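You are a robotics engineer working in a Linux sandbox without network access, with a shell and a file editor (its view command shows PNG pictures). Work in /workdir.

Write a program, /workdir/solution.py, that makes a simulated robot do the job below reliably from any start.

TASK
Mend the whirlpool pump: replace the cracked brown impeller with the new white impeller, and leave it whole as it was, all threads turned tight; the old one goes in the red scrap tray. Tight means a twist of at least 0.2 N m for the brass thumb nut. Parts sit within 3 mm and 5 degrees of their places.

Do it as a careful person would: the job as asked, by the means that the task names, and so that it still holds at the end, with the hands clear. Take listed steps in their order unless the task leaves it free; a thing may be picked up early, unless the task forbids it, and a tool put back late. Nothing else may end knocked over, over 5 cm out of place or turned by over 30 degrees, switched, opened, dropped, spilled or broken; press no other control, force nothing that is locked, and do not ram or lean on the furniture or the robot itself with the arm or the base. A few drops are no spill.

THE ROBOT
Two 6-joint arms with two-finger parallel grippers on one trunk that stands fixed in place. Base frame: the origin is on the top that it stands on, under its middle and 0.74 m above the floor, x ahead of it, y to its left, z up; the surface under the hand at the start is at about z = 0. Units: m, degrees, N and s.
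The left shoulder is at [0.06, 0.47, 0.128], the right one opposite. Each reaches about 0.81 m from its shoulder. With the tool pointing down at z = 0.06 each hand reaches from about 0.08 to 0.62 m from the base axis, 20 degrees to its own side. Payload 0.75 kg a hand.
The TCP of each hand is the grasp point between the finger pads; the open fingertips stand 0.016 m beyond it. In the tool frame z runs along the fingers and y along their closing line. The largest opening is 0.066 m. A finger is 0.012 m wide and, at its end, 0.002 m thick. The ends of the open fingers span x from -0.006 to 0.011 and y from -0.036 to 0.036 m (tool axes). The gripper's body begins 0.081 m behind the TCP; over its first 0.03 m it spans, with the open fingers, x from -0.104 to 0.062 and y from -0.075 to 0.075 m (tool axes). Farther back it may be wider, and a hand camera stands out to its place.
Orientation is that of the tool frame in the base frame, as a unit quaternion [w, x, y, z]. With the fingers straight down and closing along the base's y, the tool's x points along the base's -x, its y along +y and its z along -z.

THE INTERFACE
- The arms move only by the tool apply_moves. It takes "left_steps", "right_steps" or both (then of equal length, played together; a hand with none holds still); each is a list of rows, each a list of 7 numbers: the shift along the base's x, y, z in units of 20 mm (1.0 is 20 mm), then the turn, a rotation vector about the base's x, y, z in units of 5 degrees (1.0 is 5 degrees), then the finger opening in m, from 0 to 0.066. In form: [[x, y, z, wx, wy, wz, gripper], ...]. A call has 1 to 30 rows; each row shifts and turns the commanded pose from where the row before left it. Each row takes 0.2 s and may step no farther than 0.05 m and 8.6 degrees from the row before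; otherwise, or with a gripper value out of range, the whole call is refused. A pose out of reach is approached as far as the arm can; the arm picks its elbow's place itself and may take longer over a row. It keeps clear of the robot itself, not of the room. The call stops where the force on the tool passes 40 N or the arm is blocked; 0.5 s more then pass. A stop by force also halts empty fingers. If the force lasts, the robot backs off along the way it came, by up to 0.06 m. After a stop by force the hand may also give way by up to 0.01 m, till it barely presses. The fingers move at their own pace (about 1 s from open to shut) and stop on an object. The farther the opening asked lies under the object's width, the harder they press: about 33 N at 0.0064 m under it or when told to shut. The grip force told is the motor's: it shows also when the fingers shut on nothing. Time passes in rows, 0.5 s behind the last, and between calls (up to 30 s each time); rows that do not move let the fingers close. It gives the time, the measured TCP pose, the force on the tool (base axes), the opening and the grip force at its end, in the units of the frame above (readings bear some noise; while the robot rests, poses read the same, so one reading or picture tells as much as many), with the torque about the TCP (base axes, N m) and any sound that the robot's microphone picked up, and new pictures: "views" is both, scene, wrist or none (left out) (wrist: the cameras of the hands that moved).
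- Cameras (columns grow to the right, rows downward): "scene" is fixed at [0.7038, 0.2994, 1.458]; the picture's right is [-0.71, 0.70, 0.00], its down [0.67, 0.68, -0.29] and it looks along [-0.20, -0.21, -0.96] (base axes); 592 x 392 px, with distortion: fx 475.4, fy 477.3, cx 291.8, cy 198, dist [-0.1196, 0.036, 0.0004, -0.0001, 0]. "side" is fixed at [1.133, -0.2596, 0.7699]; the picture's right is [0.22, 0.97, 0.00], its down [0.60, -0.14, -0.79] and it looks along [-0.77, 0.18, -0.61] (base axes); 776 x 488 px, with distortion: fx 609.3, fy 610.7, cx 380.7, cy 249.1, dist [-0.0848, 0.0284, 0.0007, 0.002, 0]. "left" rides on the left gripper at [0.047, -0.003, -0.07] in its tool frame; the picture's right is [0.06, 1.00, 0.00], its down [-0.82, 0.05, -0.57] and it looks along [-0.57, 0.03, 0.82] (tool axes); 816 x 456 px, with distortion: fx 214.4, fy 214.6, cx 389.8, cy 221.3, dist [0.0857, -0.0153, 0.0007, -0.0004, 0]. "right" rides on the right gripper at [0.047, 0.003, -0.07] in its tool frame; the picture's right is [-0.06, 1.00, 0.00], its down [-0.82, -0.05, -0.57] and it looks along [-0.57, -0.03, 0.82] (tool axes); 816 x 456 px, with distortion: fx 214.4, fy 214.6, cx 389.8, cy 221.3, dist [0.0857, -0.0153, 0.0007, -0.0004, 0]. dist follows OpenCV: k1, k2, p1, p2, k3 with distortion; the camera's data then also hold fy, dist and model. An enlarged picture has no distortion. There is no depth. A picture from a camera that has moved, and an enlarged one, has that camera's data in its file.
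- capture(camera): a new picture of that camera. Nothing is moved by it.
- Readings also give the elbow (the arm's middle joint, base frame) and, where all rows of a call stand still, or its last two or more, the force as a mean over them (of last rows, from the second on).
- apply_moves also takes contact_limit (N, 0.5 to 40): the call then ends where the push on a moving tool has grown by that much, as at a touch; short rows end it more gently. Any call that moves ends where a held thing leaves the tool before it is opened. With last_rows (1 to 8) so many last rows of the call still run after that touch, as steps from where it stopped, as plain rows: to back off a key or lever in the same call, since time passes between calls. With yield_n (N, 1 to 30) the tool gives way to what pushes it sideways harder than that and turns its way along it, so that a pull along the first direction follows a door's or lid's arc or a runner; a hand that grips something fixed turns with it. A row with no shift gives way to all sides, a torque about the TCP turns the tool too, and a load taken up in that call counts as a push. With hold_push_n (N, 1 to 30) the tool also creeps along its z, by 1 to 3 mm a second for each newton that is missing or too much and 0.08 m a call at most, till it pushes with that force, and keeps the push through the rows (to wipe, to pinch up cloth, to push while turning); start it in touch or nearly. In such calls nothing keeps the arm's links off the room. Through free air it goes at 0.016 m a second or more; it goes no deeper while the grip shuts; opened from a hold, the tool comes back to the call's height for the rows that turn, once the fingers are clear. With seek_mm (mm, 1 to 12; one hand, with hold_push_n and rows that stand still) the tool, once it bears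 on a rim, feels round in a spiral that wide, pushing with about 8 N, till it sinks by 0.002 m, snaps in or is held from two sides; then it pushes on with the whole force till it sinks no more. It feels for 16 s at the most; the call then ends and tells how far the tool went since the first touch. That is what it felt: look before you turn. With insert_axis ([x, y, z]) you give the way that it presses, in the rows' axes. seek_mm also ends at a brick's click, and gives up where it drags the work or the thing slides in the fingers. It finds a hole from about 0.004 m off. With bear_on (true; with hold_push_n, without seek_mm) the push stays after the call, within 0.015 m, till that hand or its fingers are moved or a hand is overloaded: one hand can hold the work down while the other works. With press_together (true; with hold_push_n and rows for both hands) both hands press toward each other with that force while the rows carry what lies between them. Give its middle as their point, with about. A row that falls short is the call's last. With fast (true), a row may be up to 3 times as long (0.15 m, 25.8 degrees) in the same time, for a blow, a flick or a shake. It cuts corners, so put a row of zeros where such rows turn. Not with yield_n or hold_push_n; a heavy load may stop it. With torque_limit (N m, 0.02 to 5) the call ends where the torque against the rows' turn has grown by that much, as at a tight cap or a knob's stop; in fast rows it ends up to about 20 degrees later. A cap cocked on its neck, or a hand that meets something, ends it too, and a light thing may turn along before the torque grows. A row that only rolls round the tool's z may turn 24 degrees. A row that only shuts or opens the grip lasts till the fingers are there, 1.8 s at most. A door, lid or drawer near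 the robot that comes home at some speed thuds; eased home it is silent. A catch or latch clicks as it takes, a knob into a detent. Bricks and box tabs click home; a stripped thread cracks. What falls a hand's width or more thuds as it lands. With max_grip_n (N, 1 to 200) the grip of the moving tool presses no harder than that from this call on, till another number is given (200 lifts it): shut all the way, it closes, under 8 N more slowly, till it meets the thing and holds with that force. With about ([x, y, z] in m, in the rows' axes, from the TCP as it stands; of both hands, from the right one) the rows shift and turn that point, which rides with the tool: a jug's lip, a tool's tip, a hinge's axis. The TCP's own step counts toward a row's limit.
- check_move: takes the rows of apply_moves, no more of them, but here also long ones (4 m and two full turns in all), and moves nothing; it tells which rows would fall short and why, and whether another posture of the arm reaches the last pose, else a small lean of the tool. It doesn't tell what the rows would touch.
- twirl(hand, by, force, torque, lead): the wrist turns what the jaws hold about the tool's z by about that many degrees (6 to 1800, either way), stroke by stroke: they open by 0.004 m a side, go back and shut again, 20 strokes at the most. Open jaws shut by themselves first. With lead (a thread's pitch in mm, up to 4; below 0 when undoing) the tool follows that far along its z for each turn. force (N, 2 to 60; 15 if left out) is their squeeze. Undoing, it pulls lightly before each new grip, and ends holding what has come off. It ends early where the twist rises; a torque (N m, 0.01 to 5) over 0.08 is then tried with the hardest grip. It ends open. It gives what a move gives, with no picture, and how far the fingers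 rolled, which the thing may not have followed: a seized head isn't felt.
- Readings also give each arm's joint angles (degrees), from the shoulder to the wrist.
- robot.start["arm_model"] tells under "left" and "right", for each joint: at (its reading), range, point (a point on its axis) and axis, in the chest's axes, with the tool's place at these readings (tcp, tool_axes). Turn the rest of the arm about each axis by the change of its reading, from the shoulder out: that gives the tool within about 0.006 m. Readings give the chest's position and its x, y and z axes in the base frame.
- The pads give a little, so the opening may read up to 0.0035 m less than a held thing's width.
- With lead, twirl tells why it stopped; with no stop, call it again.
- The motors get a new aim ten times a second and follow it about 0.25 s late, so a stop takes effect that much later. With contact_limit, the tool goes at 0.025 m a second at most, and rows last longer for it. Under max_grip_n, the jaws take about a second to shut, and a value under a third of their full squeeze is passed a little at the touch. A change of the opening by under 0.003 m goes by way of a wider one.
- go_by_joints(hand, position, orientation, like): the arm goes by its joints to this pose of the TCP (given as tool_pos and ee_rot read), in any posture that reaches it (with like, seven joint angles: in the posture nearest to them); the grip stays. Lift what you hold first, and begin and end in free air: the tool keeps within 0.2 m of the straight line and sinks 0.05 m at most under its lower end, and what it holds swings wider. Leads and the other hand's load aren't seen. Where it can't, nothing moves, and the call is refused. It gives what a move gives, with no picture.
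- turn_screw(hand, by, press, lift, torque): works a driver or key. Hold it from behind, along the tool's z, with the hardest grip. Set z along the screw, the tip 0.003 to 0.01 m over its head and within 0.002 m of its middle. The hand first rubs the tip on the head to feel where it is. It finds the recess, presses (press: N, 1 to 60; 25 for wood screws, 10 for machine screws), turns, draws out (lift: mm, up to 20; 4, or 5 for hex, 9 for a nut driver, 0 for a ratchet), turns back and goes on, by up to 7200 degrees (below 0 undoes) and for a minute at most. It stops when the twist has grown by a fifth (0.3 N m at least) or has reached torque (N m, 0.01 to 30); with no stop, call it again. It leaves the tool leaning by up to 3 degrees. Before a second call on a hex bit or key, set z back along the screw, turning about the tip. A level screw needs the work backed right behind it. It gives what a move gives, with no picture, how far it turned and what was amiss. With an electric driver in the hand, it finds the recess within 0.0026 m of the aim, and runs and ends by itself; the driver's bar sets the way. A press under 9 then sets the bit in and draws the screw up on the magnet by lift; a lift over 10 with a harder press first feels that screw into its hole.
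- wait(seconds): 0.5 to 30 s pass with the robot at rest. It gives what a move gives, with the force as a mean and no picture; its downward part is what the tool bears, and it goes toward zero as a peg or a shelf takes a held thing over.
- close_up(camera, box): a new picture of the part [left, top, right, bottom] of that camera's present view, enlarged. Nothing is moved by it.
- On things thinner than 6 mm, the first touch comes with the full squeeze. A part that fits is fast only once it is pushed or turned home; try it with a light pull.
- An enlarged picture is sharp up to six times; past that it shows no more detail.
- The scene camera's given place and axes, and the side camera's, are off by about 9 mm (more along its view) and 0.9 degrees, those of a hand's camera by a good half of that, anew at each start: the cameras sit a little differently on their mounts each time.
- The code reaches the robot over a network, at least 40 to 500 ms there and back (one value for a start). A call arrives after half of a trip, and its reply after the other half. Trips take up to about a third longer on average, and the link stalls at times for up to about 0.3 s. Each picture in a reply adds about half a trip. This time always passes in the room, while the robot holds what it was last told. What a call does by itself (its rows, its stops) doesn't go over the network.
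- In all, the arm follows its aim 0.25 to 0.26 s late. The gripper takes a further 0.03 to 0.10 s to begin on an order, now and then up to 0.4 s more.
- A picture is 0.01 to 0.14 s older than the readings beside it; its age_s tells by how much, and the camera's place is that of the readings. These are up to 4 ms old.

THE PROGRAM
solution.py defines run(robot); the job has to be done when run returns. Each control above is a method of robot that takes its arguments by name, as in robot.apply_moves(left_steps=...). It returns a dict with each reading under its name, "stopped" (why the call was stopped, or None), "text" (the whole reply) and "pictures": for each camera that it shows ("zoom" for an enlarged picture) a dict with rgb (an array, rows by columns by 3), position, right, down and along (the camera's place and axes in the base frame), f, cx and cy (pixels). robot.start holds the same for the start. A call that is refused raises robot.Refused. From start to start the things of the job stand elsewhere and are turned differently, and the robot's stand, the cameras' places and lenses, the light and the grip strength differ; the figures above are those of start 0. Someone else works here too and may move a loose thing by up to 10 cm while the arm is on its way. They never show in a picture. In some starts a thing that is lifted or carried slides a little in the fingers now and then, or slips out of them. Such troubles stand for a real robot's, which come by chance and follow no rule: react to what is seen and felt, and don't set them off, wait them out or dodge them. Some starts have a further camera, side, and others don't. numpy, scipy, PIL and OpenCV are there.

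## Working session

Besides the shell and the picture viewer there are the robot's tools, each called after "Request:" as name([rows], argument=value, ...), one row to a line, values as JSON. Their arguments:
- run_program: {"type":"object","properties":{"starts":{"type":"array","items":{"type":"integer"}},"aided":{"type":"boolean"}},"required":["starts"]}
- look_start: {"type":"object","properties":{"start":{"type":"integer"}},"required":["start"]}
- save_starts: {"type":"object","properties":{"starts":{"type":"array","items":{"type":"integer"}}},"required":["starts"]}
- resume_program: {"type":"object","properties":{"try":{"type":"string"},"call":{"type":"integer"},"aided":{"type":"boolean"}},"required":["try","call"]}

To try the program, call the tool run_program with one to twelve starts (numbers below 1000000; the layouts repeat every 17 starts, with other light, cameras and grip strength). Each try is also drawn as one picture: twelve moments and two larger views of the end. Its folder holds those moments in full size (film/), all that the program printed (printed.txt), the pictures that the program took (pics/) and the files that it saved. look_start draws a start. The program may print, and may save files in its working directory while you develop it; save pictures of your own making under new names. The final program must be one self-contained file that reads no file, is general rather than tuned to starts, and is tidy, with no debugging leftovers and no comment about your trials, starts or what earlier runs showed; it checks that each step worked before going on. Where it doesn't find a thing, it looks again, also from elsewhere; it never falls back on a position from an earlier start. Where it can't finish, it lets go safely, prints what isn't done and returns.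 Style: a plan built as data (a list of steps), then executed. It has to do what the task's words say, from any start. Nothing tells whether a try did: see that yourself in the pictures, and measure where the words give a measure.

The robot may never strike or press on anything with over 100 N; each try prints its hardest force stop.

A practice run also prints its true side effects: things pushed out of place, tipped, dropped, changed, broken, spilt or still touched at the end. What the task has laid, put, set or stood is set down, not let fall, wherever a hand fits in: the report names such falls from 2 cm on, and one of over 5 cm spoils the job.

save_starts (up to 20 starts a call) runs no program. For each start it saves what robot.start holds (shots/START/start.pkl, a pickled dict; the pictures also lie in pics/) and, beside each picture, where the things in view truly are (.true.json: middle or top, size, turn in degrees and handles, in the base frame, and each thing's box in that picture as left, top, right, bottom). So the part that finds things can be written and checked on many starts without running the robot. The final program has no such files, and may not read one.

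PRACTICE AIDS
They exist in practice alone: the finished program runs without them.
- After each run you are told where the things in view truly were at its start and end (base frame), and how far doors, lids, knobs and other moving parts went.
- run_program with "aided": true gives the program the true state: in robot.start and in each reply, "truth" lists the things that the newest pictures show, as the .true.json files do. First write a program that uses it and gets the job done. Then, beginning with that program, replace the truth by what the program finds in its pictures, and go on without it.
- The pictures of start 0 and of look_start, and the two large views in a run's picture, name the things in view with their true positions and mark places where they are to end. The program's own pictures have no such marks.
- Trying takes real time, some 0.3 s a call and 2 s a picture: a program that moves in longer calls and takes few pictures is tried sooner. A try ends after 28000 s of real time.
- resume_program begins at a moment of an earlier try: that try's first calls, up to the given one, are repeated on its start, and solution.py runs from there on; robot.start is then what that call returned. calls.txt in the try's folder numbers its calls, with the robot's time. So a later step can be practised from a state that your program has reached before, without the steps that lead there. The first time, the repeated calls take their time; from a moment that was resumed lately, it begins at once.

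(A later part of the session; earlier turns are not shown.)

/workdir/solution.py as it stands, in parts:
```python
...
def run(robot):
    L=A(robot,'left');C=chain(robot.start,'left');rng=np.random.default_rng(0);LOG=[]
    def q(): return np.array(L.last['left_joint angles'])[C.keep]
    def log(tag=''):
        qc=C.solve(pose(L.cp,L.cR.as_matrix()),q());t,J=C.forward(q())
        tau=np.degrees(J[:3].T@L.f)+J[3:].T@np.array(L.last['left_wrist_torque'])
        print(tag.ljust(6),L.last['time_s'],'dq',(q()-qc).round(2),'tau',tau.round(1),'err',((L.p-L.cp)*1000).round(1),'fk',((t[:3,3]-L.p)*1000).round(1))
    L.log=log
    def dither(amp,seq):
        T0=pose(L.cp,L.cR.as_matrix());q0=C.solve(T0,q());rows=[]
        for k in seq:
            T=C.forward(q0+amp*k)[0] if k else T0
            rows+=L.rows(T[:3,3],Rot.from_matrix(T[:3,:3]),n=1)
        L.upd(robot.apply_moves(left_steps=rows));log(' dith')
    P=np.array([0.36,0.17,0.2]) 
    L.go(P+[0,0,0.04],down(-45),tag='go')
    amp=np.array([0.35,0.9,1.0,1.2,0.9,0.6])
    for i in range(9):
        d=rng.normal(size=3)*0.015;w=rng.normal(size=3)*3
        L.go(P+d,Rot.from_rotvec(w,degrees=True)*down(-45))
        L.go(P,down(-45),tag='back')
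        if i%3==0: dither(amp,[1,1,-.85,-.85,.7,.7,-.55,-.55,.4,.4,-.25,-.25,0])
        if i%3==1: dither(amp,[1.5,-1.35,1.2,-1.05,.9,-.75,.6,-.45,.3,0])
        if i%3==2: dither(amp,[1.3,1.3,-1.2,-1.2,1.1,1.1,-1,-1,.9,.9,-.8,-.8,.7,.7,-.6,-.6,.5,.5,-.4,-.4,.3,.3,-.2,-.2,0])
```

Request:
run_program(starts=[0])

```text
start 0: the program crashed; ended at 12 s after 7 calls; force stops 0; side effects: none; picture: runs/008_start0/film.png
truly, at the start (base frame, m): pump motor middle [0.295, 0.034, 0.081], turned 119.0 degrees; pump cover middle [0.295, 0.034, 0.167], turned 119.0 degrees; new white impeller middle [0.561, -0.096, 0.016], turned -178.0 degrees; brass thumb nut middle [0.227, -0.004, 0.16], turned 119.0 degrees; brass thumb nut middle [0.354, -0.017, 0.16], turned 119.0 degrees; brass thumb nut middle [0.283, 0.111, 0.16], turned 119.0 degrees; cracked brown impeller middle [0.295, 0.034, 0.155], turned 119.0 degrees; red scrap tray middle [0.098, 0.16, 0.015], turned 150.0 degrees; pump leaflet middle [0.378, -0.398, 0.133], turned 140.0 degrees; green spares tray middle [0.516, -0.248, 0.007], turned 135.0 degrees
truly, at the end (base frame, m): pump motor middle [0.295, 0.034, 0.081], turned 119.0 degrees; pump cover middle [0.295, 0.034, 0.167], turned 119.0 degrees; new white impeller middle [0.561, -0.096, 0.016], turned -178.0 degrees; brass thumb nut middle [0.227, -0.004, 0.16], turned 119.0 degrees; brass thumb nut middle [0.354, -0.017, 0.16], turned 119.0 degrees; brass thumb nut middle [0.283, 0.111, 0.16], turned 119.0 degrees; cracked brown impeller middle [0.295, 0.034, 0.155], turned 119.0 degrees; red scrap tray middle [0.098, 0.16, 0.015], turned 150.0 degrees; pump leaflet middle [0.378, -0.398, 0.133], turned 140.0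 degrees; green spares tray middle [0.516, -0.248, 0.007], turned 135.0 degrees
go     2.2 dq [-0.2  -0.13 -0.72  0.6   0.9   0.03] tau [-0.  -1.5 -1.2  0.   0.  -0. ] err [-1.4  0.7  5.3] fk [ 0.1 -0.1 -0.6]
       3.7 dq [-0.56  0.22 -0.4   1.07  0.61 -0.41] tau [ 0.2 -1.1 -3.3  0.1 -1.8 -0. ] err [-0.4  0.5 -0.1] fk [0.3 0.1 0.5]
back   4.9 dq [-0.3   0.13 -0.08  0.7   0.41 -0.27] tau [ 0.2 -1.  -3.1 -0.  -1.7 -0. ] err [-0.7  0.3 -0.4] fk [-0.1  0.3 -0.1]
 dith  8.5 dq [-0.4   0.33  0.02  0.8   0.41 -0.27] tau [ 0.   0.3 -0.3  0.  -0.5 -0. ] err [-1.   0.5 -2.3] fk [ 0.4  0.4 -0.2]
       9.8 dq [-0.45  1.05 -0.52  0.66  0.82 -0.17] tau [-0.3 -0.5 -4.3 -0.1 -2.9  0. ] err [ 0.9  1.  -5.3] fk [ 0.  -0.3  0.2]
back   11.1 dq [-0.6  -0.37  0.42  1.2   0.51 -0.77] tau [-0.   1.3  4.4  0.1  2.5 -0. ] err [-2.6  3.1  0.7] fk [ 0.1 -0.3 -0.1]
Traceback (most recent call last):
  File "solution.py", line 173, in run
    if i%3==1: dither(amp,[1.5,-1.35,1.2,-1.05,.9,-.75,.6,-.45,.3,0])
               ~~~~~~^^^^^^^^^^^^^^^^^^^^^^^^^^^^^^^^^^^^^^^^^^^^^^^^
  File "solution.py", line 164, in dither
    L.upd(robot.apply_moves(left_steps=rows));log(' dith')
          ~~~~~~~~~~~~~~~~~^^^^^^^^^^^^^^^^^
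Refused: row 2 steps farther than a row can; nothing moved
```

```bash
cd /workdir; d=$(ls -d runs/* | tail -1); head -9 $d/printed.txt
```

```text
go     2.2 dq [-0.2  -0.13 -0.72  0.6   0.9   0.03] tau [-0.  -1.5 -1.2  0.   0.  -0. ] err [-1.4  0.7  5.3] fk [ 0.1 -0.1 -0.6]
       3.7 dq [-0.56  0.22 -0.4   1.07  0.61 -0.41] tau [ 0.2 -1.1 -3.3  0.1 -1.8 -0. ] err [-0.4  0.5 -0.1] fk [0.3 0.1 0.5]
back   4.9 dq [-0.3   0.13 -0.08  0.7   0.41 -0.27] tau [ 0.2 -1.  -3.1 -0.  -1.7 -0. ] err [-0.7  0.3 -0.4] fk [-0.1  0.3 -0.1]
 dith  8.5 dq [-0.4   0.33  0.02  0.8   0.41 -0.27] tau [ 0.   0.3 -0.3  0.  -0.5 -0. ] err [-1.   0.5 -2.3] fk [ 0.4  0.4 -0.2]
       9.8 dq [-0.45  1.05 -0.52  0.66  0.82 -0.17] tau [-0.3 -0.5 -4.3 -0.1 -2.9  0. ] err [ 0.9  1.  -5.3] fk [ 0.  -0.3  0.2]
back   11.1 dq [-0.6  -0.37  0.42  1.2   0.51 -0.77] tau [-0.   1.3  4.4  0.1  2.5 -0. ] err [-2.6  3.1  0.7] fk [ 0.1 -0.3 -0.1]
Traceback (most recent call last):
```

```bash
cd /workdir; sed -i 's/amp=np.array(\[0.35,0.9,1.0,1.2,0.9,0.6\])/amp=np.array([0.35,0.9,-1.0,0.8,0.6,0.5])/' solution.py
```

```text
(no output)
```

Request:
run_program(starts=[0])

```text
start 0: the program ran to its end; ended at 64 s after 28 calls; force stops 0; side effects: none; picture: runs/009_start0/film.png
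truly, at the start (base frame, m): pump motor middle [0.295, 0.034, 0.081], turned 119.0 degrees; pump cover middle [0.295, 0.034, 0.167], turned 119.0 degrees; new white impeller middle [0.561, -0.096, 0.016], turned -178.0 degrees; brass thumb nut middle [0.227, -0.004, 0.16], turned 119.0 degrees; brass thumb nut middle [0.354, -0.017, 0.16], turned 119.0 degrees; brass thumb nut middle [0.283, 0.111, 0.16], turned 119.0 degrees; cracked brown impeller middle [0.295, 0.034, 0.155], turned 119.0 degrees; red scrap tray middle [0.098, 0.16, 0.015], turned 150.0 degrees; pump leaflet middle [0.378, -0.398, 0.133], turned 140.0 degrees; green spares tray middle [0.516, -0.248, 0.007], turned 135.0 degrees
truly, at the end (base frame, m): pump motor middle [0.295, 0.034, 0.081], turned 119.0 degrees; pump cover middle [0.295, 0.034, 0.167], turned 119.0 degrees; new white impeller middle [0.561, -0.096, 0.016], turned -178.0 degrees; brass thumb nut middle [0.227, -0.004, 0.16], turned 119.0 degrees; brass thumb nut middle [0.354, -0.017, 0.16], turned 119.0 degrees; brass thumb nut middle [0.283, 0.111, 0.16], turned 119.0 degrees; cracked brown impeller middle [0.295, 0.034, 0.155], turned 119.0 degrees; red scrap tray middle [0.098, 0.16, 0.015], turned 150.0 degrees; pump leaflet middle [0.378, -0.398, 0.133], turned 140.0 degrees; green spares tray middle [0.516, -0.248, 0.007], turned 135.0 degrees
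2.7 -0.4] fk [ 0.2 -0.  -0.4]
 dith  22.8 dq [-0.4   0.23  0.02  0.7   0.51 -0.37] tau [-0.2 -0.3 -1.1 -0.1 -0.5  0. ] err [-1.   1.3 -1.7] fk [ 0.3  0.2 -0. ]
       24.0 dq [-0.34  0.49 -0.54  1.09  0.18 -0.66] tau [ 0.2 -0.8 -3.   0.1 -2.  -0. ] err [ 0.2 -2.2 -0.8] fk [ 0.2 -0.  -0.2]
back   25.1 dq [-0.4   0.23  0.12  0.4   0.91 -0.17] tau [-0.4  1.8  3.6 -0.3  1.9  0. ] err [-1.4  3.8 -2. ] fk [ 0.2 -0.3 -0.2]
 dith  28.8 dq [-0.5   0.23  0.02  0.8   0.41 -0.57] tau [ 0.   0.1 -0.6  0.1 -0.4 -0. ] err [-0.3  1.1 -1.6] fk [ 0.1  0.4 -0.1]
       30.0 dq [-0.31  0.4  -0.42  0.63  0.77 -0.55] tau [-0.1 -0.8 -3.4 -0.1 -2.1 -0. ] err [-0.1  0.8 -0.8] fk [-0.3 -0.2 -0. ]
back   31.2 dq [-0.6   0.23  0.42  1.2   0.31 -0.67] tau [-0.1  1.4  2.9  0.   1.3 -0. ] err [-1.4  1.9 -4.1] fk [-0.  -0.1  0.3]
 dith  34.3 dq [-0.3   0.43 -0.08  0.8   0.41 -0.37] tau [-0.2  0.  -1.3  0.  -0.9 -0. ] err [-0.7  0.2 -2.8] fk [-0.1 -0.2  0.1]
       35.4 dq [-0.58  0.84 -0.28  1.01  0.06 -0.83] tau [ 0.1  0.1 -3.8  0.1 -3.1 -0. ] err [ 1.8 -0.9 -5. ] fk [-0.1  0.   0.3]
back   36.6 dq [-0.4   0.43  0.62  0.6   0.61 -0.17] tau [ 0.4  2.1  3.  -0.   1.3  0. ] err [-2.1  3.4 -5.8] fk [-0.  -0.  -0.5]
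 dith  42.6 dq [-0.4   0.13  0.12  0.7   0.51 -0.47] tau [-0.1  0.8  1.1 -0.   0.3 -0. ] err [-1.   1.7 -1.4] fk [-0.   0.1 -0.1]
       44.0 dq [-0.48  0.57  0.44  1.04  0.13 -0.59] tau [-0.5  2.   2.4 -0.   0.5 -0. ] err [-0.9  1.1 -6.2] fk [-0.1 -0.2 -0.6]
back   45.3 dq [-0.3   0.13 -0.28  0.4   0.51  0.03] tau [-0.5 -1.5 -3.1 -0.3 -1.4  0. ] err [-0.1  0.9  0.6] fk [ 0.3  0.1 -0.1]
 dith  49.0 dq [-0.4   0.33  0.22  0.8   0.41 -0.37] tau [-0.4  0.7  0.3 -0.1 -0.2 -0. ] err [-1.2  1.2 -3.5] fk [ 0.1  0.2 -0. ]
       50.5 dq [-0.3  -0.32  0.59  0.41  0.34 -0.57] tau [ 0.2  1.4  4.5 -0.2  2.6  0. ] err [-2.2  3.1 -0.3] fk [-0.  -0.2 -0.2]
back   51.8 dq [-0.6   1.13 -0.48  1.1   0.81 -0.37] tau [-0.4 -0.3 -4.6 -0.  -3.2  0. ] err [ 1.3  0.3 -6. ] fk [-0.6 -0.1  0.2]
 dith  54.8 dq [-0.3   0.53  0.12  0.7   0.41 -0.37] tau [-0.1  1.1  0.9 -0.  -0.1  0. ] err [-1.   1.  -4.9] fk [ 0.  -0.3  0.4]
       56.2 dq [-0.43  1.03  0.4   0.44  0.68 -0.27] tau [ 0.2  2.4  1.9 -0.1  0.3 -0. ] err [-1.   2.7 -9.7] fk [ 0.2  0.1 -0.1]
back   57.5 dq [-0.6   0.53  0.02  1.2   0.51 -0.77] tau [ 0.1  1.8  2.5  0.1  0.8 -0. ] err [-0.4  1.3 -3.9] fk [-0.2 -0.3 -0. ]
 dith  63.5 dq [-0.3   0.33 -0.08  0.7   0.51 -0.07] tau [ 0.1  0.5  0.2  0.1 -0.1  0. ] err [-1.   0.7 -2.3] fk [ 0.1 -0.1  0.3]
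```

```bash
cd /workdir; d=$(ls -d runs/* | tail -1); head -5 $d/printed.txt
```

```text
go     2.2 dq [-0.2  -0.13 -0.72  0.6   0.9   0.03] tau [-0.  -1.5 -1.2  0.   0.  -0. ] err [-1.4  0.7  5.3] fk [ 0.1 -0.1 -0.6]
       3.7 dq [-0.56  0.22 -0.4   1.07  0.61 -0.41] tau [ 0.2 -1.1 -3.3  0.1 -1.8 -0. ] err [-0.4  0.5 -0.1] fk [0.3 0.1 0.5]
back   4.9 dq [-0.3   0.13 -0.08  0.7   0.41 -0.27] tau [ 0.2 -1.  -3.1 -0.  -1.7 -0. ] err [-0.7  0.3 -0.4] fk [-0.1  0.3 -0.1]
 dith  8.5 dq [-0.5   0.33  0.12  0.6   0.51 -0.27] tau [-0.2  0.6  0.8 -0.1  0.4 -0.1] err [-0.4  2.2 -3. ] fk [ 0.3  0.2 -0. ]
       9.7 dq [-0.45  1.15 -0.62  0.66  1.02 -0.47] tau [-0.2 -0.5 -4.4 -0.1 -2.9  0. ] err [ 1.   0.7 -5.3] fk [-0.2  0.1 -0. ]
```

```bash
cd /workdir && ls -la . src exp runs && cat src/a_geom.py src/b_fit.py
```

```text
.:
total 84
drwxr-xr-x  8 agent agent 4096 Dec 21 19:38 .
drwxr-xr-x 22 root  root  4096 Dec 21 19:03 ..
drwxr-xr-x  2 agent agent 4096 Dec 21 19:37 exp
-rw-r--r--  1 agent agent 2042 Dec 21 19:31 g0.pkl
-rw-r--r--  1 agent agent  857 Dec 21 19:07 lay.py
-rw-r--r--  1 agent agent  622 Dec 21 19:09 mont.py
drwxr-xr-x  2 agent agent 4096 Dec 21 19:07 pics
-rw-r--r--  1 agent agent  814 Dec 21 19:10 reach.py
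drwxr-xr-x 10 agent agent 4096 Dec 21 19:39 runs
drwxr-xr-x 19 agent agent 4096 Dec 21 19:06 shots
-rw-r--r--  1 agent agent 7542 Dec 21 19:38 solution.py
drwxr-xr-x  2 agent agent 4096 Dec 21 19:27 src
drwxr-xr-x  3 agent agent 4096 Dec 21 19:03 start0
-rw-r--r--  1 agent agent 1913 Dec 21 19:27 t1.py
-rw-r--r--  1 agent agent  880 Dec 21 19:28 t2.py
-rw-r--r--  1 agent agent  843 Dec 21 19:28 t3.py
-rw-r--r--  1 agent agent 1145 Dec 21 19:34 t4.py
-rw-r--r--  1 agent agent 2526 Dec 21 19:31 t5.py
-rw-r--r--  1 agent agent  457 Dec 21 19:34 t6.py
-rw-r--r--  1 agent agent 3667 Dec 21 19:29 vt.py

exp:
total 16
drwxr-xr-x 2 agent agent 4096 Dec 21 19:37 .
drwxr-xr-x 8 agent agent 4096 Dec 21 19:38 ..
-rw-r--r-- 1 agent agent 1455 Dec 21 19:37 kin.py
-rw-r--r-- 1 agent agent 3210 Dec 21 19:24 lib0.py

runs:
total 40
drwxr-xr-x 10 agent agent 4096 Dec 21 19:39 .
drwxr-xr-x  8 agent agent 4096 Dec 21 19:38 ..
drwxr-xr-x  4 agent agent 4096 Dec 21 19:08 002_start0
drwxr-xr-x  4 agent agent 4096 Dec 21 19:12 003_start0
drwxr-xr-x  4 agent agent 4096 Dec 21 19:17 004_start0
drwxr-xr-x  4 agent agent 4096 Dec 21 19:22 005_start0
drwxr-xr-x  4 agent agent 4096 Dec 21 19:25 006_start0
drwxr-xr-x  4 agent agent 4096 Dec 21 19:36 007_start0
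drwxr-xr-x  4 agent agent 4096 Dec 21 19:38 008_start0
drwxr-xr-x  4 agent agent 4096 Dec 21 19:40 009_start0

src:
total 28
drwxr-xr-x 2 agent agent  4096 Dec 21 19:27 .
drwxr-xr-x 8 agent agent  4096 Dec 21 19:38 ..
-rw-r--r-- 1 agent agent  1499 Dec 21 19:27 a_geom.py
-rw-r--r-- 1 agent agent 15245 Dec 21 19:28 b_fit.py
import cv2
import numpy as np
from scipy.optimize import least_squares
from scipy.spatial.transform import Rotation

MM = 0.001
UP = np.array([0.0, 0.0, 1.0])


# ---------------------------------------------------------------- poses

def pose(position=(0, 0, 0), rotation=None):
    """A 4 x 4 pose from a position and a 3 x 3 rotation."""
    matrix = np.eye(4)
    matrix[:3, 3] = position
    if rotation is not None:
        matrix[:3, :3] = rotation
    return matrix


def turn(vector):
    """The rotation matrix of a rotation vector given in degrees."""
    return cv2.Rodrigues(np.radians(np.asarray(vector, float)))[0]


def turn_vector(rotation):
    return Rotation.from_matrix(rotation[:3, :3]).as_rotvec(degrees=True)


def upright(position, yaw=0.0):
    return pose(position, turn([0, 0, yaw]))


def inverse(matrix):
    return pose(-matrix[:3, :3].T @ matrix[:3, 3], matrix[:3, :3].T)


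def carry(matrix, points):
    return np.asarray(points) @ matrix[:3, :3].T + matrix[:3, 3]


def yaw_of(matrix):
    return np.degrees(np.arctan2(matrix[1, 0] - matrix[0, 1], matrix[0, 0] + matrix[1, 1]))


def tilt_of(matrix):
    return np.degrees(np.arccos(np.clip(matrix[2, 2], -1, 1)))


def heading(angle):
    return np.array([np.cos(np.radians(angle)), np.sin(np.radians(angle)), 0.0])


def bearing(vector):
    return np.degrees(np.arctan2(vector[1], vector[0]))


def wrap(angle):
    return (angle + 180) % 360 - 180


def norm(vector):
    return float(np.linalg.norm(vector))


# ---------------------------------------------------------------- pictures

class View:
    """One picture with its lens and the pose that the robot tells for its camera."""

    def __init__(self, picture):
        self.rgb = np.asarray(picture["rgb"])
        self.size = np.array(self.rgb.shape[1::-1])
        self.focal = np.array([picture["f"], picture.get("fy", picture["f"])], float)
        self.centre = np.array([picture["cx"], picture["cy"]], float)
        self.dist = np.asarray(picture.get("dist", np.zeros(5)), float)
        u, _, vt = np.linalg.svd(np.column_stack([picture[k] for k in ("right", "down", "along")]))
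        self.pose = pose(picture["position"], u @ vt)
        self.smooth = cv2.GaussianBlur(self.rgb.astype(np.float32), (0, 0), 0.8)
        self.hidden = np.zeros(self.rgb.shape[:2], np.uint8)
        self.maps = {}

    def project(self, points):
        """Pixels of points in the camera's frame; what the lens can't see lands far outside."""
        points = np.asarray(points, float)
        xy = points[..., :2] / np.maximum(points[..., 2:], 1e-3)
        x, y = xy[..., 0], xy[..., 1]
        k1, k2, p1, p2, k3 = self.dist
        r2 = np.minimum(x * x + y * y, 4.5)
        gain = 1 + r2 * (k1 + r2 * (k2 + r2 * k3))
        bent = np.stack([x * gain + 2 * p1 * x * y + p2 * (r2 + 2 * x * x),
                         y * gain + p1 * (r2 + 2 * y * y) + 2 * p2 * x * y], -1)
        return bent * self.focal + self.centre

    def rays(self, pixels):
        """Directions of pixels in the camera's frame, at unit depth."""
        pixels = np.asarray(pixels, float)
        rays = np.concatenate([(pixels - self.centre) / self.focal, np.ones(pixels.shape[:-1] + (1,))], -1)
        for _ in range(12):
            rays[..., :2] -= 0.8 * (self.project(rays) - pixels) / self.focal
        return rays

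    def shows(self, pixels, margin=3):
        inside = np.all((pixels > margin) & (pixels < self.size - 1 - margin), -1)
        spot = np.where(inside[..., None], pixels, 0).round().astype(int)
        return inside & (self.hidden[spot[..., 1], spot[..., 0]] == 0)

    def edge_maps(self, blur):
        """For 16 directions of brightening, then 16 of either sign: how near such an edge runs, from 0 to 1."""
        if blur not in self.maps:
            dx, dy = (cv2.Sobel(self.smooth, cv2.CV_32F, i, 1 - i, scale=0.125) for i in (1, 0))
            channel = np.argmax(dx * dx + dy * dy, 2)[..., None]
            sign = np.sign(np.take_along_axis(dx, channel, 2)[..., 0] * dx.sum(2)
                           + np.take_along_axis(dy, channel, 2)[..., 0] * dy.sum(2))
            dx, dy = (np.take_along_axis(d, channel, 2)[..., 0] * sign for d in (dx, dy))
            strength = np.hypot(dx, dy) / (0.6 + self.smooth.mean(2) / 250) * (self.hidden == 0)
            worth, angle = strength ** 2 / (strength ** 2 + 64), np.arctan2(dy, dx)
            disc = cv2.getStructuringElement(cv2.MORPH_ELLIPSE, (2 * blur + 1,) * 2)
            maps = [worth * np.maximum(np.cos(angle - k * np.pi / 8), 0) ** 12 for k in range(16)]
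            maps = [cv2.GaussianBlur(cv2.dilate(m.astype(np.float32), disc), (0, 0), 0.6 * blur) for m in maps]
            self.maps[blur] = np.array(maps + [np.maximum(maps[k], maps[k - 8]) for k in range(16)])
        return self.maps[blur]

    def sample(self, pixels, image=None):
        grid = np.asarray(pixels, np.float32)
        return cv2.remap(self.smooth if image is None else image, grid[..., 0], grid[..., 1],
                         cv2.INTER_LINEAR, borderMode=cv2.BORDER_REPLICATE)


# ---------------------------------------------------------------- shapes and their edges

class Lathe:
    """A turned body. Its profile lists (radius, height, mark) in mm, up the outside and in over the top.

    Marks: "o" an edge only where it is an outline, "e" also where both of its faces show, "x" never.
    A further "+" or "-" tells that the picture gets brighter or darker away from the axis.
    """

    def __init__(self, profile, place=np.eye(4), facets=0, arc=None, solid=True, walls=True):
        self.profile, self.place, self.facets, self.arc = profile, place, facets, arc
        self.walls = walls
        self.points = np.array([p[:2] for p in profile], float) * MM
        self.middle = carry(place, [0, 0, self.points[:, 1].mean()])
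        step = np.diff(self.points, axis=0)
        normals = np.column_stack([step[:, 1], -step[:, 0]]) / np.hypot(*step.T)[:, None]
        self.normals = np.vstack([[0, -1], normals, [0, 1]])
        slim = np.cos(np.pi / facets) if facets else 1.0
        self.drums = [(min(a[0], b[0]) * slim, a[1], b[1]) for a, b in zip(self.points, self.points[1:])
                      if solid and b[1] > a[1]]

    def moved(self, place):
        return Lathe(self.profile, place @ self.place, self.facets, self.arc, bool(self.drums), self.walls)

    def edges(self, eye):
        """Rows of point, tangent, point just clear of the surface, brightness step and whether it shows."""
        eye = carry(inverse(self.place), eye)
        rows = []
        for i, ((r, z), (_, _, mark)) in enumerate(zip(self.points, self.profile)):
            sign = ("+" in mark) - ("-" in mark)
            if "x" not in mark:
                rows.append(self._ring(eye, r, z, self.normals[i], self.normals[i + 1], mark, sign))
            if self.walls and i and z - self.points[i - 1, 1] > 4 * MM and r == self.points[i - 1, 0]:
                rows.append(self._wall(eye, r, self.points[i - 1, 1], z, sign))
        if not rows:
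            return np.zeros((0, 11))
        rows = np.vstack(rows)
        rows[:, 0:3] = carry(self.place, rows[:, 0:3])
        rows[:, 3:6] = rows[:, 3:6] @ self.place[:3, :3].T
        rows[:, 6:9] = carry(self.place, rows[:, 6:9])
        return rows

    def _ring(self, eye, r, z, below, above, mark, sign):
        count = 24 * int(np.clip(round(r / (8 * MM)) + 1, 1, 6))
        angle = (np.arange(count) + 0.5) * 2 * np.pi / count
        facing, radius = angle, np.full(count, r)
        if self.facets:
            pitch = 2 * np.pi / self.facets
            facing = (np.floor(angle / pitch) + 0.5) * pitch
            radius = r * np.cos(pitch / 2) / np.cos(angle - facing)
        out = np.column_stack([np.cos(facing), np.sin(facing), np.zeros(count)])
        points = np.column_stack([radius * np.cos(angle), radius * np.sin(angle), np.full(count, z)])
        sight = eye - points
        sight /= np.linalg.norm(sight, axis=1)[:, None]
        faces = [n[0] * out + n[1] * UP for n in (below, above)]
        lit = [np.sum(face * sight, 1) for face in faces]
        shows = (np.maximum(*lit) > 0) if "e" in mark else (lit[0] * lit[1] < 0)
        if self.arc:
            shows &= np.abs(wrap(np.degrees(angle))) <= self.arc
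        clear = points + 0.8 * MM * (faces[0] + faces[1])
        return np.column_stack([points, np.cross(UP, out), clear, np.full(count, sign), shows])

    @staticmethod
    def _wall(eye, r, low, high, sign):
        heights = np.linspace(low + MM, high - MM, 12)
        spread = np.degrees(np.arccos(min(1.0, r / max(norm(eye[:2]), 1e-6))))
        rows = []
        for side in (-1, 1):
            out = heading(bearing(eye) + side * spread)
            points = r * out + heights[:, None] * UP
            rows.append(np.column_stack([points, np.tile(side * UP, (12, 1)), points + 0.8 * MM * out,
                                         np.full(12, sign), np.full(12, spread > 25)]))
        return np.vstack(rows)

    def blocks(self, points, eye):
        """Which of the sight lines from the points to the eye pass through this body."""
        back = inverse(self.place)
        start = carry(back, points)
        way = carry(back, eye) - start
        a = np.sum(way[:, :2] ** 2, 1) + 1e-12
        middle = -np.sum(way[:, :2] * start[:, :2], 1) / a
        miss = np.sum((start[:, :2] + middle[:, None] * way[:, :2]) ** 2, 1)
        rise = np.where(np.abs(way[:, 2]) < 1e-9, 1e-9, way[:, 2])
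        blocked = np.zeros(len(start), bool)
        for r, low, high in self.drums:
            half = np.sqrt(np.maximum(r * r - miss, 0) / a)
            t0, t1 = (low - start[:, 2]) / rise, (high - start[:, 2]) / rise
            enter = np.maximum(np.maximum(middle - half, np.minimum(t0, t1)), 0)
            blocked |= enter < np.minimum(middle + half, np.maximum(t0, t1))
        return blocked


class Ridge:
    """A straight edge between two points (mm), brighter on its right hand as the picture shows it."""

    drums = ()

    def __init__(self, start, end, count):
        self.ends, self.count = np.array([start, end], float) * MM, count
        self.middle = self.ends.mean(0)

    def edges(self, eye):
        points = np.linspace(*self.ends, self.count + 2)[1:-1]
        way = (self.ends[1] - self.ends[0]) / norm(self.ends[1] - self.ends[0])
        return np.column_stack([points, np.tile(way, (self.count, 1)), points, np.ones((self.count, 2))])


def moved(shape, place):
    return [body.moved(place) for body in shape]


def outline(shape, eye, screens=()):
    """The edge rows of a shape, with those marked as not showing that it or a screen hides."""
    rows = np.vstack([body.edges(eye) for body in shape])
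    for body in [*shape, *screens]:
        if body.drums:
            seen = np.flatnonzero(rows[:, 10])
            rows[seen[body.blocks(rows[seen, 6:9], eye)], 10] = 0
    return rows


def trace(view, rows, at):
    """Pixels and picture normals (pointing away from the body's axis) of edge rows, and which of them show."""
    points = carry(at, rows[:, :3])
    pixels = view.project(points)
    along = view.project(points + 1e-4 * rows[:, 3:6] @ at[:3, :3].T) - pixels
    normals = np.column_stack([-along[:, 1], along[:, 0]]) / (np.hypot(*along.T)[:, None] + 1e-12)
    return pixels, normals, (rows[:, 10] > 0) & (points[:, 2] > 0.01) & view.shows(pixels)


def match_edges(view, pixels, normals, signs, reach):
    """For each model point: the offset along its normal to the likeliest picture edge, and that edge's worth."""
    half = int(np.ceil(2.5 * reach)) + 2
    offsets = np.arange(-half, half + 1.0)
    line = pixels[:, None] + offsets[None, :, None] * normals[:, None]
    across = np.column_stack([normals[:, 1], -normals[:, 0]])[:, None]
    colours = sum(view.sample(line + k * across) for k in (-1.5, 0, 1.5)) / 3
    slope = (colours[:, 2:] - colours[:, :-2]) / 2
    strength = np.sqrt(np.mean(slope ** 2, 2)) / (0.6 + colours[:, 1:-1].mean(2) / 250)
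    strength *= slope.sum(2) * signs[:, None] >= 0
    before, here, after = strength[:, :-2], strength[:, 1:-1], strength[:, 2:]
    peaks = (here >= before) & (here > after) & (here > 2.0) & view.shows(line[:, 2:-2], 1)
    place = offsets[2:-2] + 0.5 * (before - after) / np.minimum(before - 2 * here + after, -1e-6) * peaks
    worth = peaks * here / (here + 10.0)
    best = np.argmax(worth * np.exp(-0.5 * (place / reach) ** 2), 1)
    index = np.arange(len(pixels))
    return place[index, best], worth[index, best]


def nudge(at, step, pivot):
    """A pose turned (degrees) about a pivot of its own frame and shifted (mm), both in its own axes."""
    spin = turn(step[3:])
    return at @ pose(pivot - spin @ pivot + step[:3] * MM, spin)


def fit_shape(views, shape, guess, slack, reaches=(6, 4, 3, 2, 1.5, 1, 1), screens=()):
    """The pose of a shape in the camera's frame that lays its edges on those of the views.

    slack gives how far the guess may be off: three shifts (mm) and three turns (degrees) in the shape's axes.
    Returns the pose, the share of the edges in view that were matched, and how many those are.
    """
    pivot = np.mean([body.middle for body in shape], 0)
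    state, slack = np.zeros(6), np.maximum(slack, 1e-3)
    share, count = 0.0, 0
    for reach in reaches:
        at = nudge(guess, state, pivot)
        rows = outline(shape, inverse(at)[:3, 3], screens)
        slopes, gaps, worths = [], [], []
        for view in views:
            pixels, normals, seen = trace(view, rows, at)
            if seen.sum() < 5:
                continue
            pixels, normals, points = pixels[seen], normals[seen], rows[seen, :3]
            gap, worth = match_edges(view, pixels, normals, rows[seen, 9], reach)
            moves = [view.project(carry(nudge(guess, state + 0.01 * e, pivot), points)) - pixels for e in np.eye(6)]
            slopes.append(np.column_stack([np.sum(m * normals, 1) / 0.01 for m in moves]))
            gaps.append(gap)
            worths.append(worth)
        if not gaps:
            return at, 0.0, 0
        slopes, gaps, worths = np.vstack(slopes), np.concatenate(gaps), np.concatenate(worths)
        step = np.zeros(6)
        for _ in range(4):
            rest = gaps - slopes @ step
            weights = 0.15 * worths / reach ** 2 / (1 + (rest / (0.7 * reach)) ** 2) ** 2
            step = np.linalg.solve(slopes.T @ (weights[:, None] * slopes) + np.diag(slack ** -2.0),
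                                   slopes.T @ (weights * gaps) - state / slack ** 2)
        state += step
        hits = np.minimum(worths / 0.35, 1) * np.exp(-0.5 * ((gaps - slopes @ step) / reach) ** 2)
        share, count = float(hits.mean()), len(gaps)
    return nudge(guess, state, pivot), share, count


def search_shape(view, shape, guesses, span, blur=3, keep=4, screens=()):
    """The best few poses among the guesses, each shifted in its own xy plane by up to span (m)."""
    maps, found = view.edge_maps(blur), []
    for guess in guesses:
        rows = outline(shape, inverse(guess)[:3, 3], screens)
        rows = rows[rows[:, 10] > 0]
        rows = rows[np.linspace(0, len(rows) - 1, min(len(rows), 220)).astype(int)]
        _, normals, _ = trace(view, rows, guess)
        bins = np.round(np.arctan2(normals[:, 1], normals[:, 0]) * 8 / np.pi).astype(int)
        bins = np.where(rows[:, 9] == 0, bins % 16 + 16, (bins + 8 * (rows[:, 9] < 0)) % 16)
        points = carry(guess, rows[:, :3])
        pitch = 1.2 * blur * max(np.median(points[:, 2]), 0.05) / view.focal[0]
        ticks = np.arange(-np.ceil(span / pitch), np.ceil(span / pitch) + 1) * pitch
        shifts = np.stack(np.meshgrid(ticks, ticks, [0.0]), -1)[:, :, 0]
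        pixels = view.project(points + (shifts @ guess[:3, :3].T)[:, :, None])
        seen = view.shows(pixels)
        spot = np.where(seen[..., None], pixels, 0).round().astype(int)
        score = np.where(seen, maps[bins, spot[..., 1], spot[..., 0]], 0.25).mean(2).astype(np.float32)
        for j, i in np.argwhere(score >= cv2.dilate(score, np.ones((5, 5), np.uint8))):
            found.append((score[j, i], guess @ pose(shifts[j, i])))
    found.sort(key=lambda item: -item[0])
    return [at for _, at in found[:keep]]


def find_shape(view, shape, guesses, span, slack, blur=3, keep=4, screens=()):
    """Searches for a shape and fits it; gives what fit_shape gives for the best match."""
    reaches = tuple(blur * k for k in (2.5, 2, 1.5, 1.2, 1)) + (2, 1.5, 1, 1)
    fits = [fit_shape([view], shape, at, slack, reaches, screens)
            for at in search_shape(view, shape, guesses, span, blur, keep, screens)]
    return max(fits, key=lambda fit: (fit[1] - 0.25) * np.sqrt(fit[2]))
```

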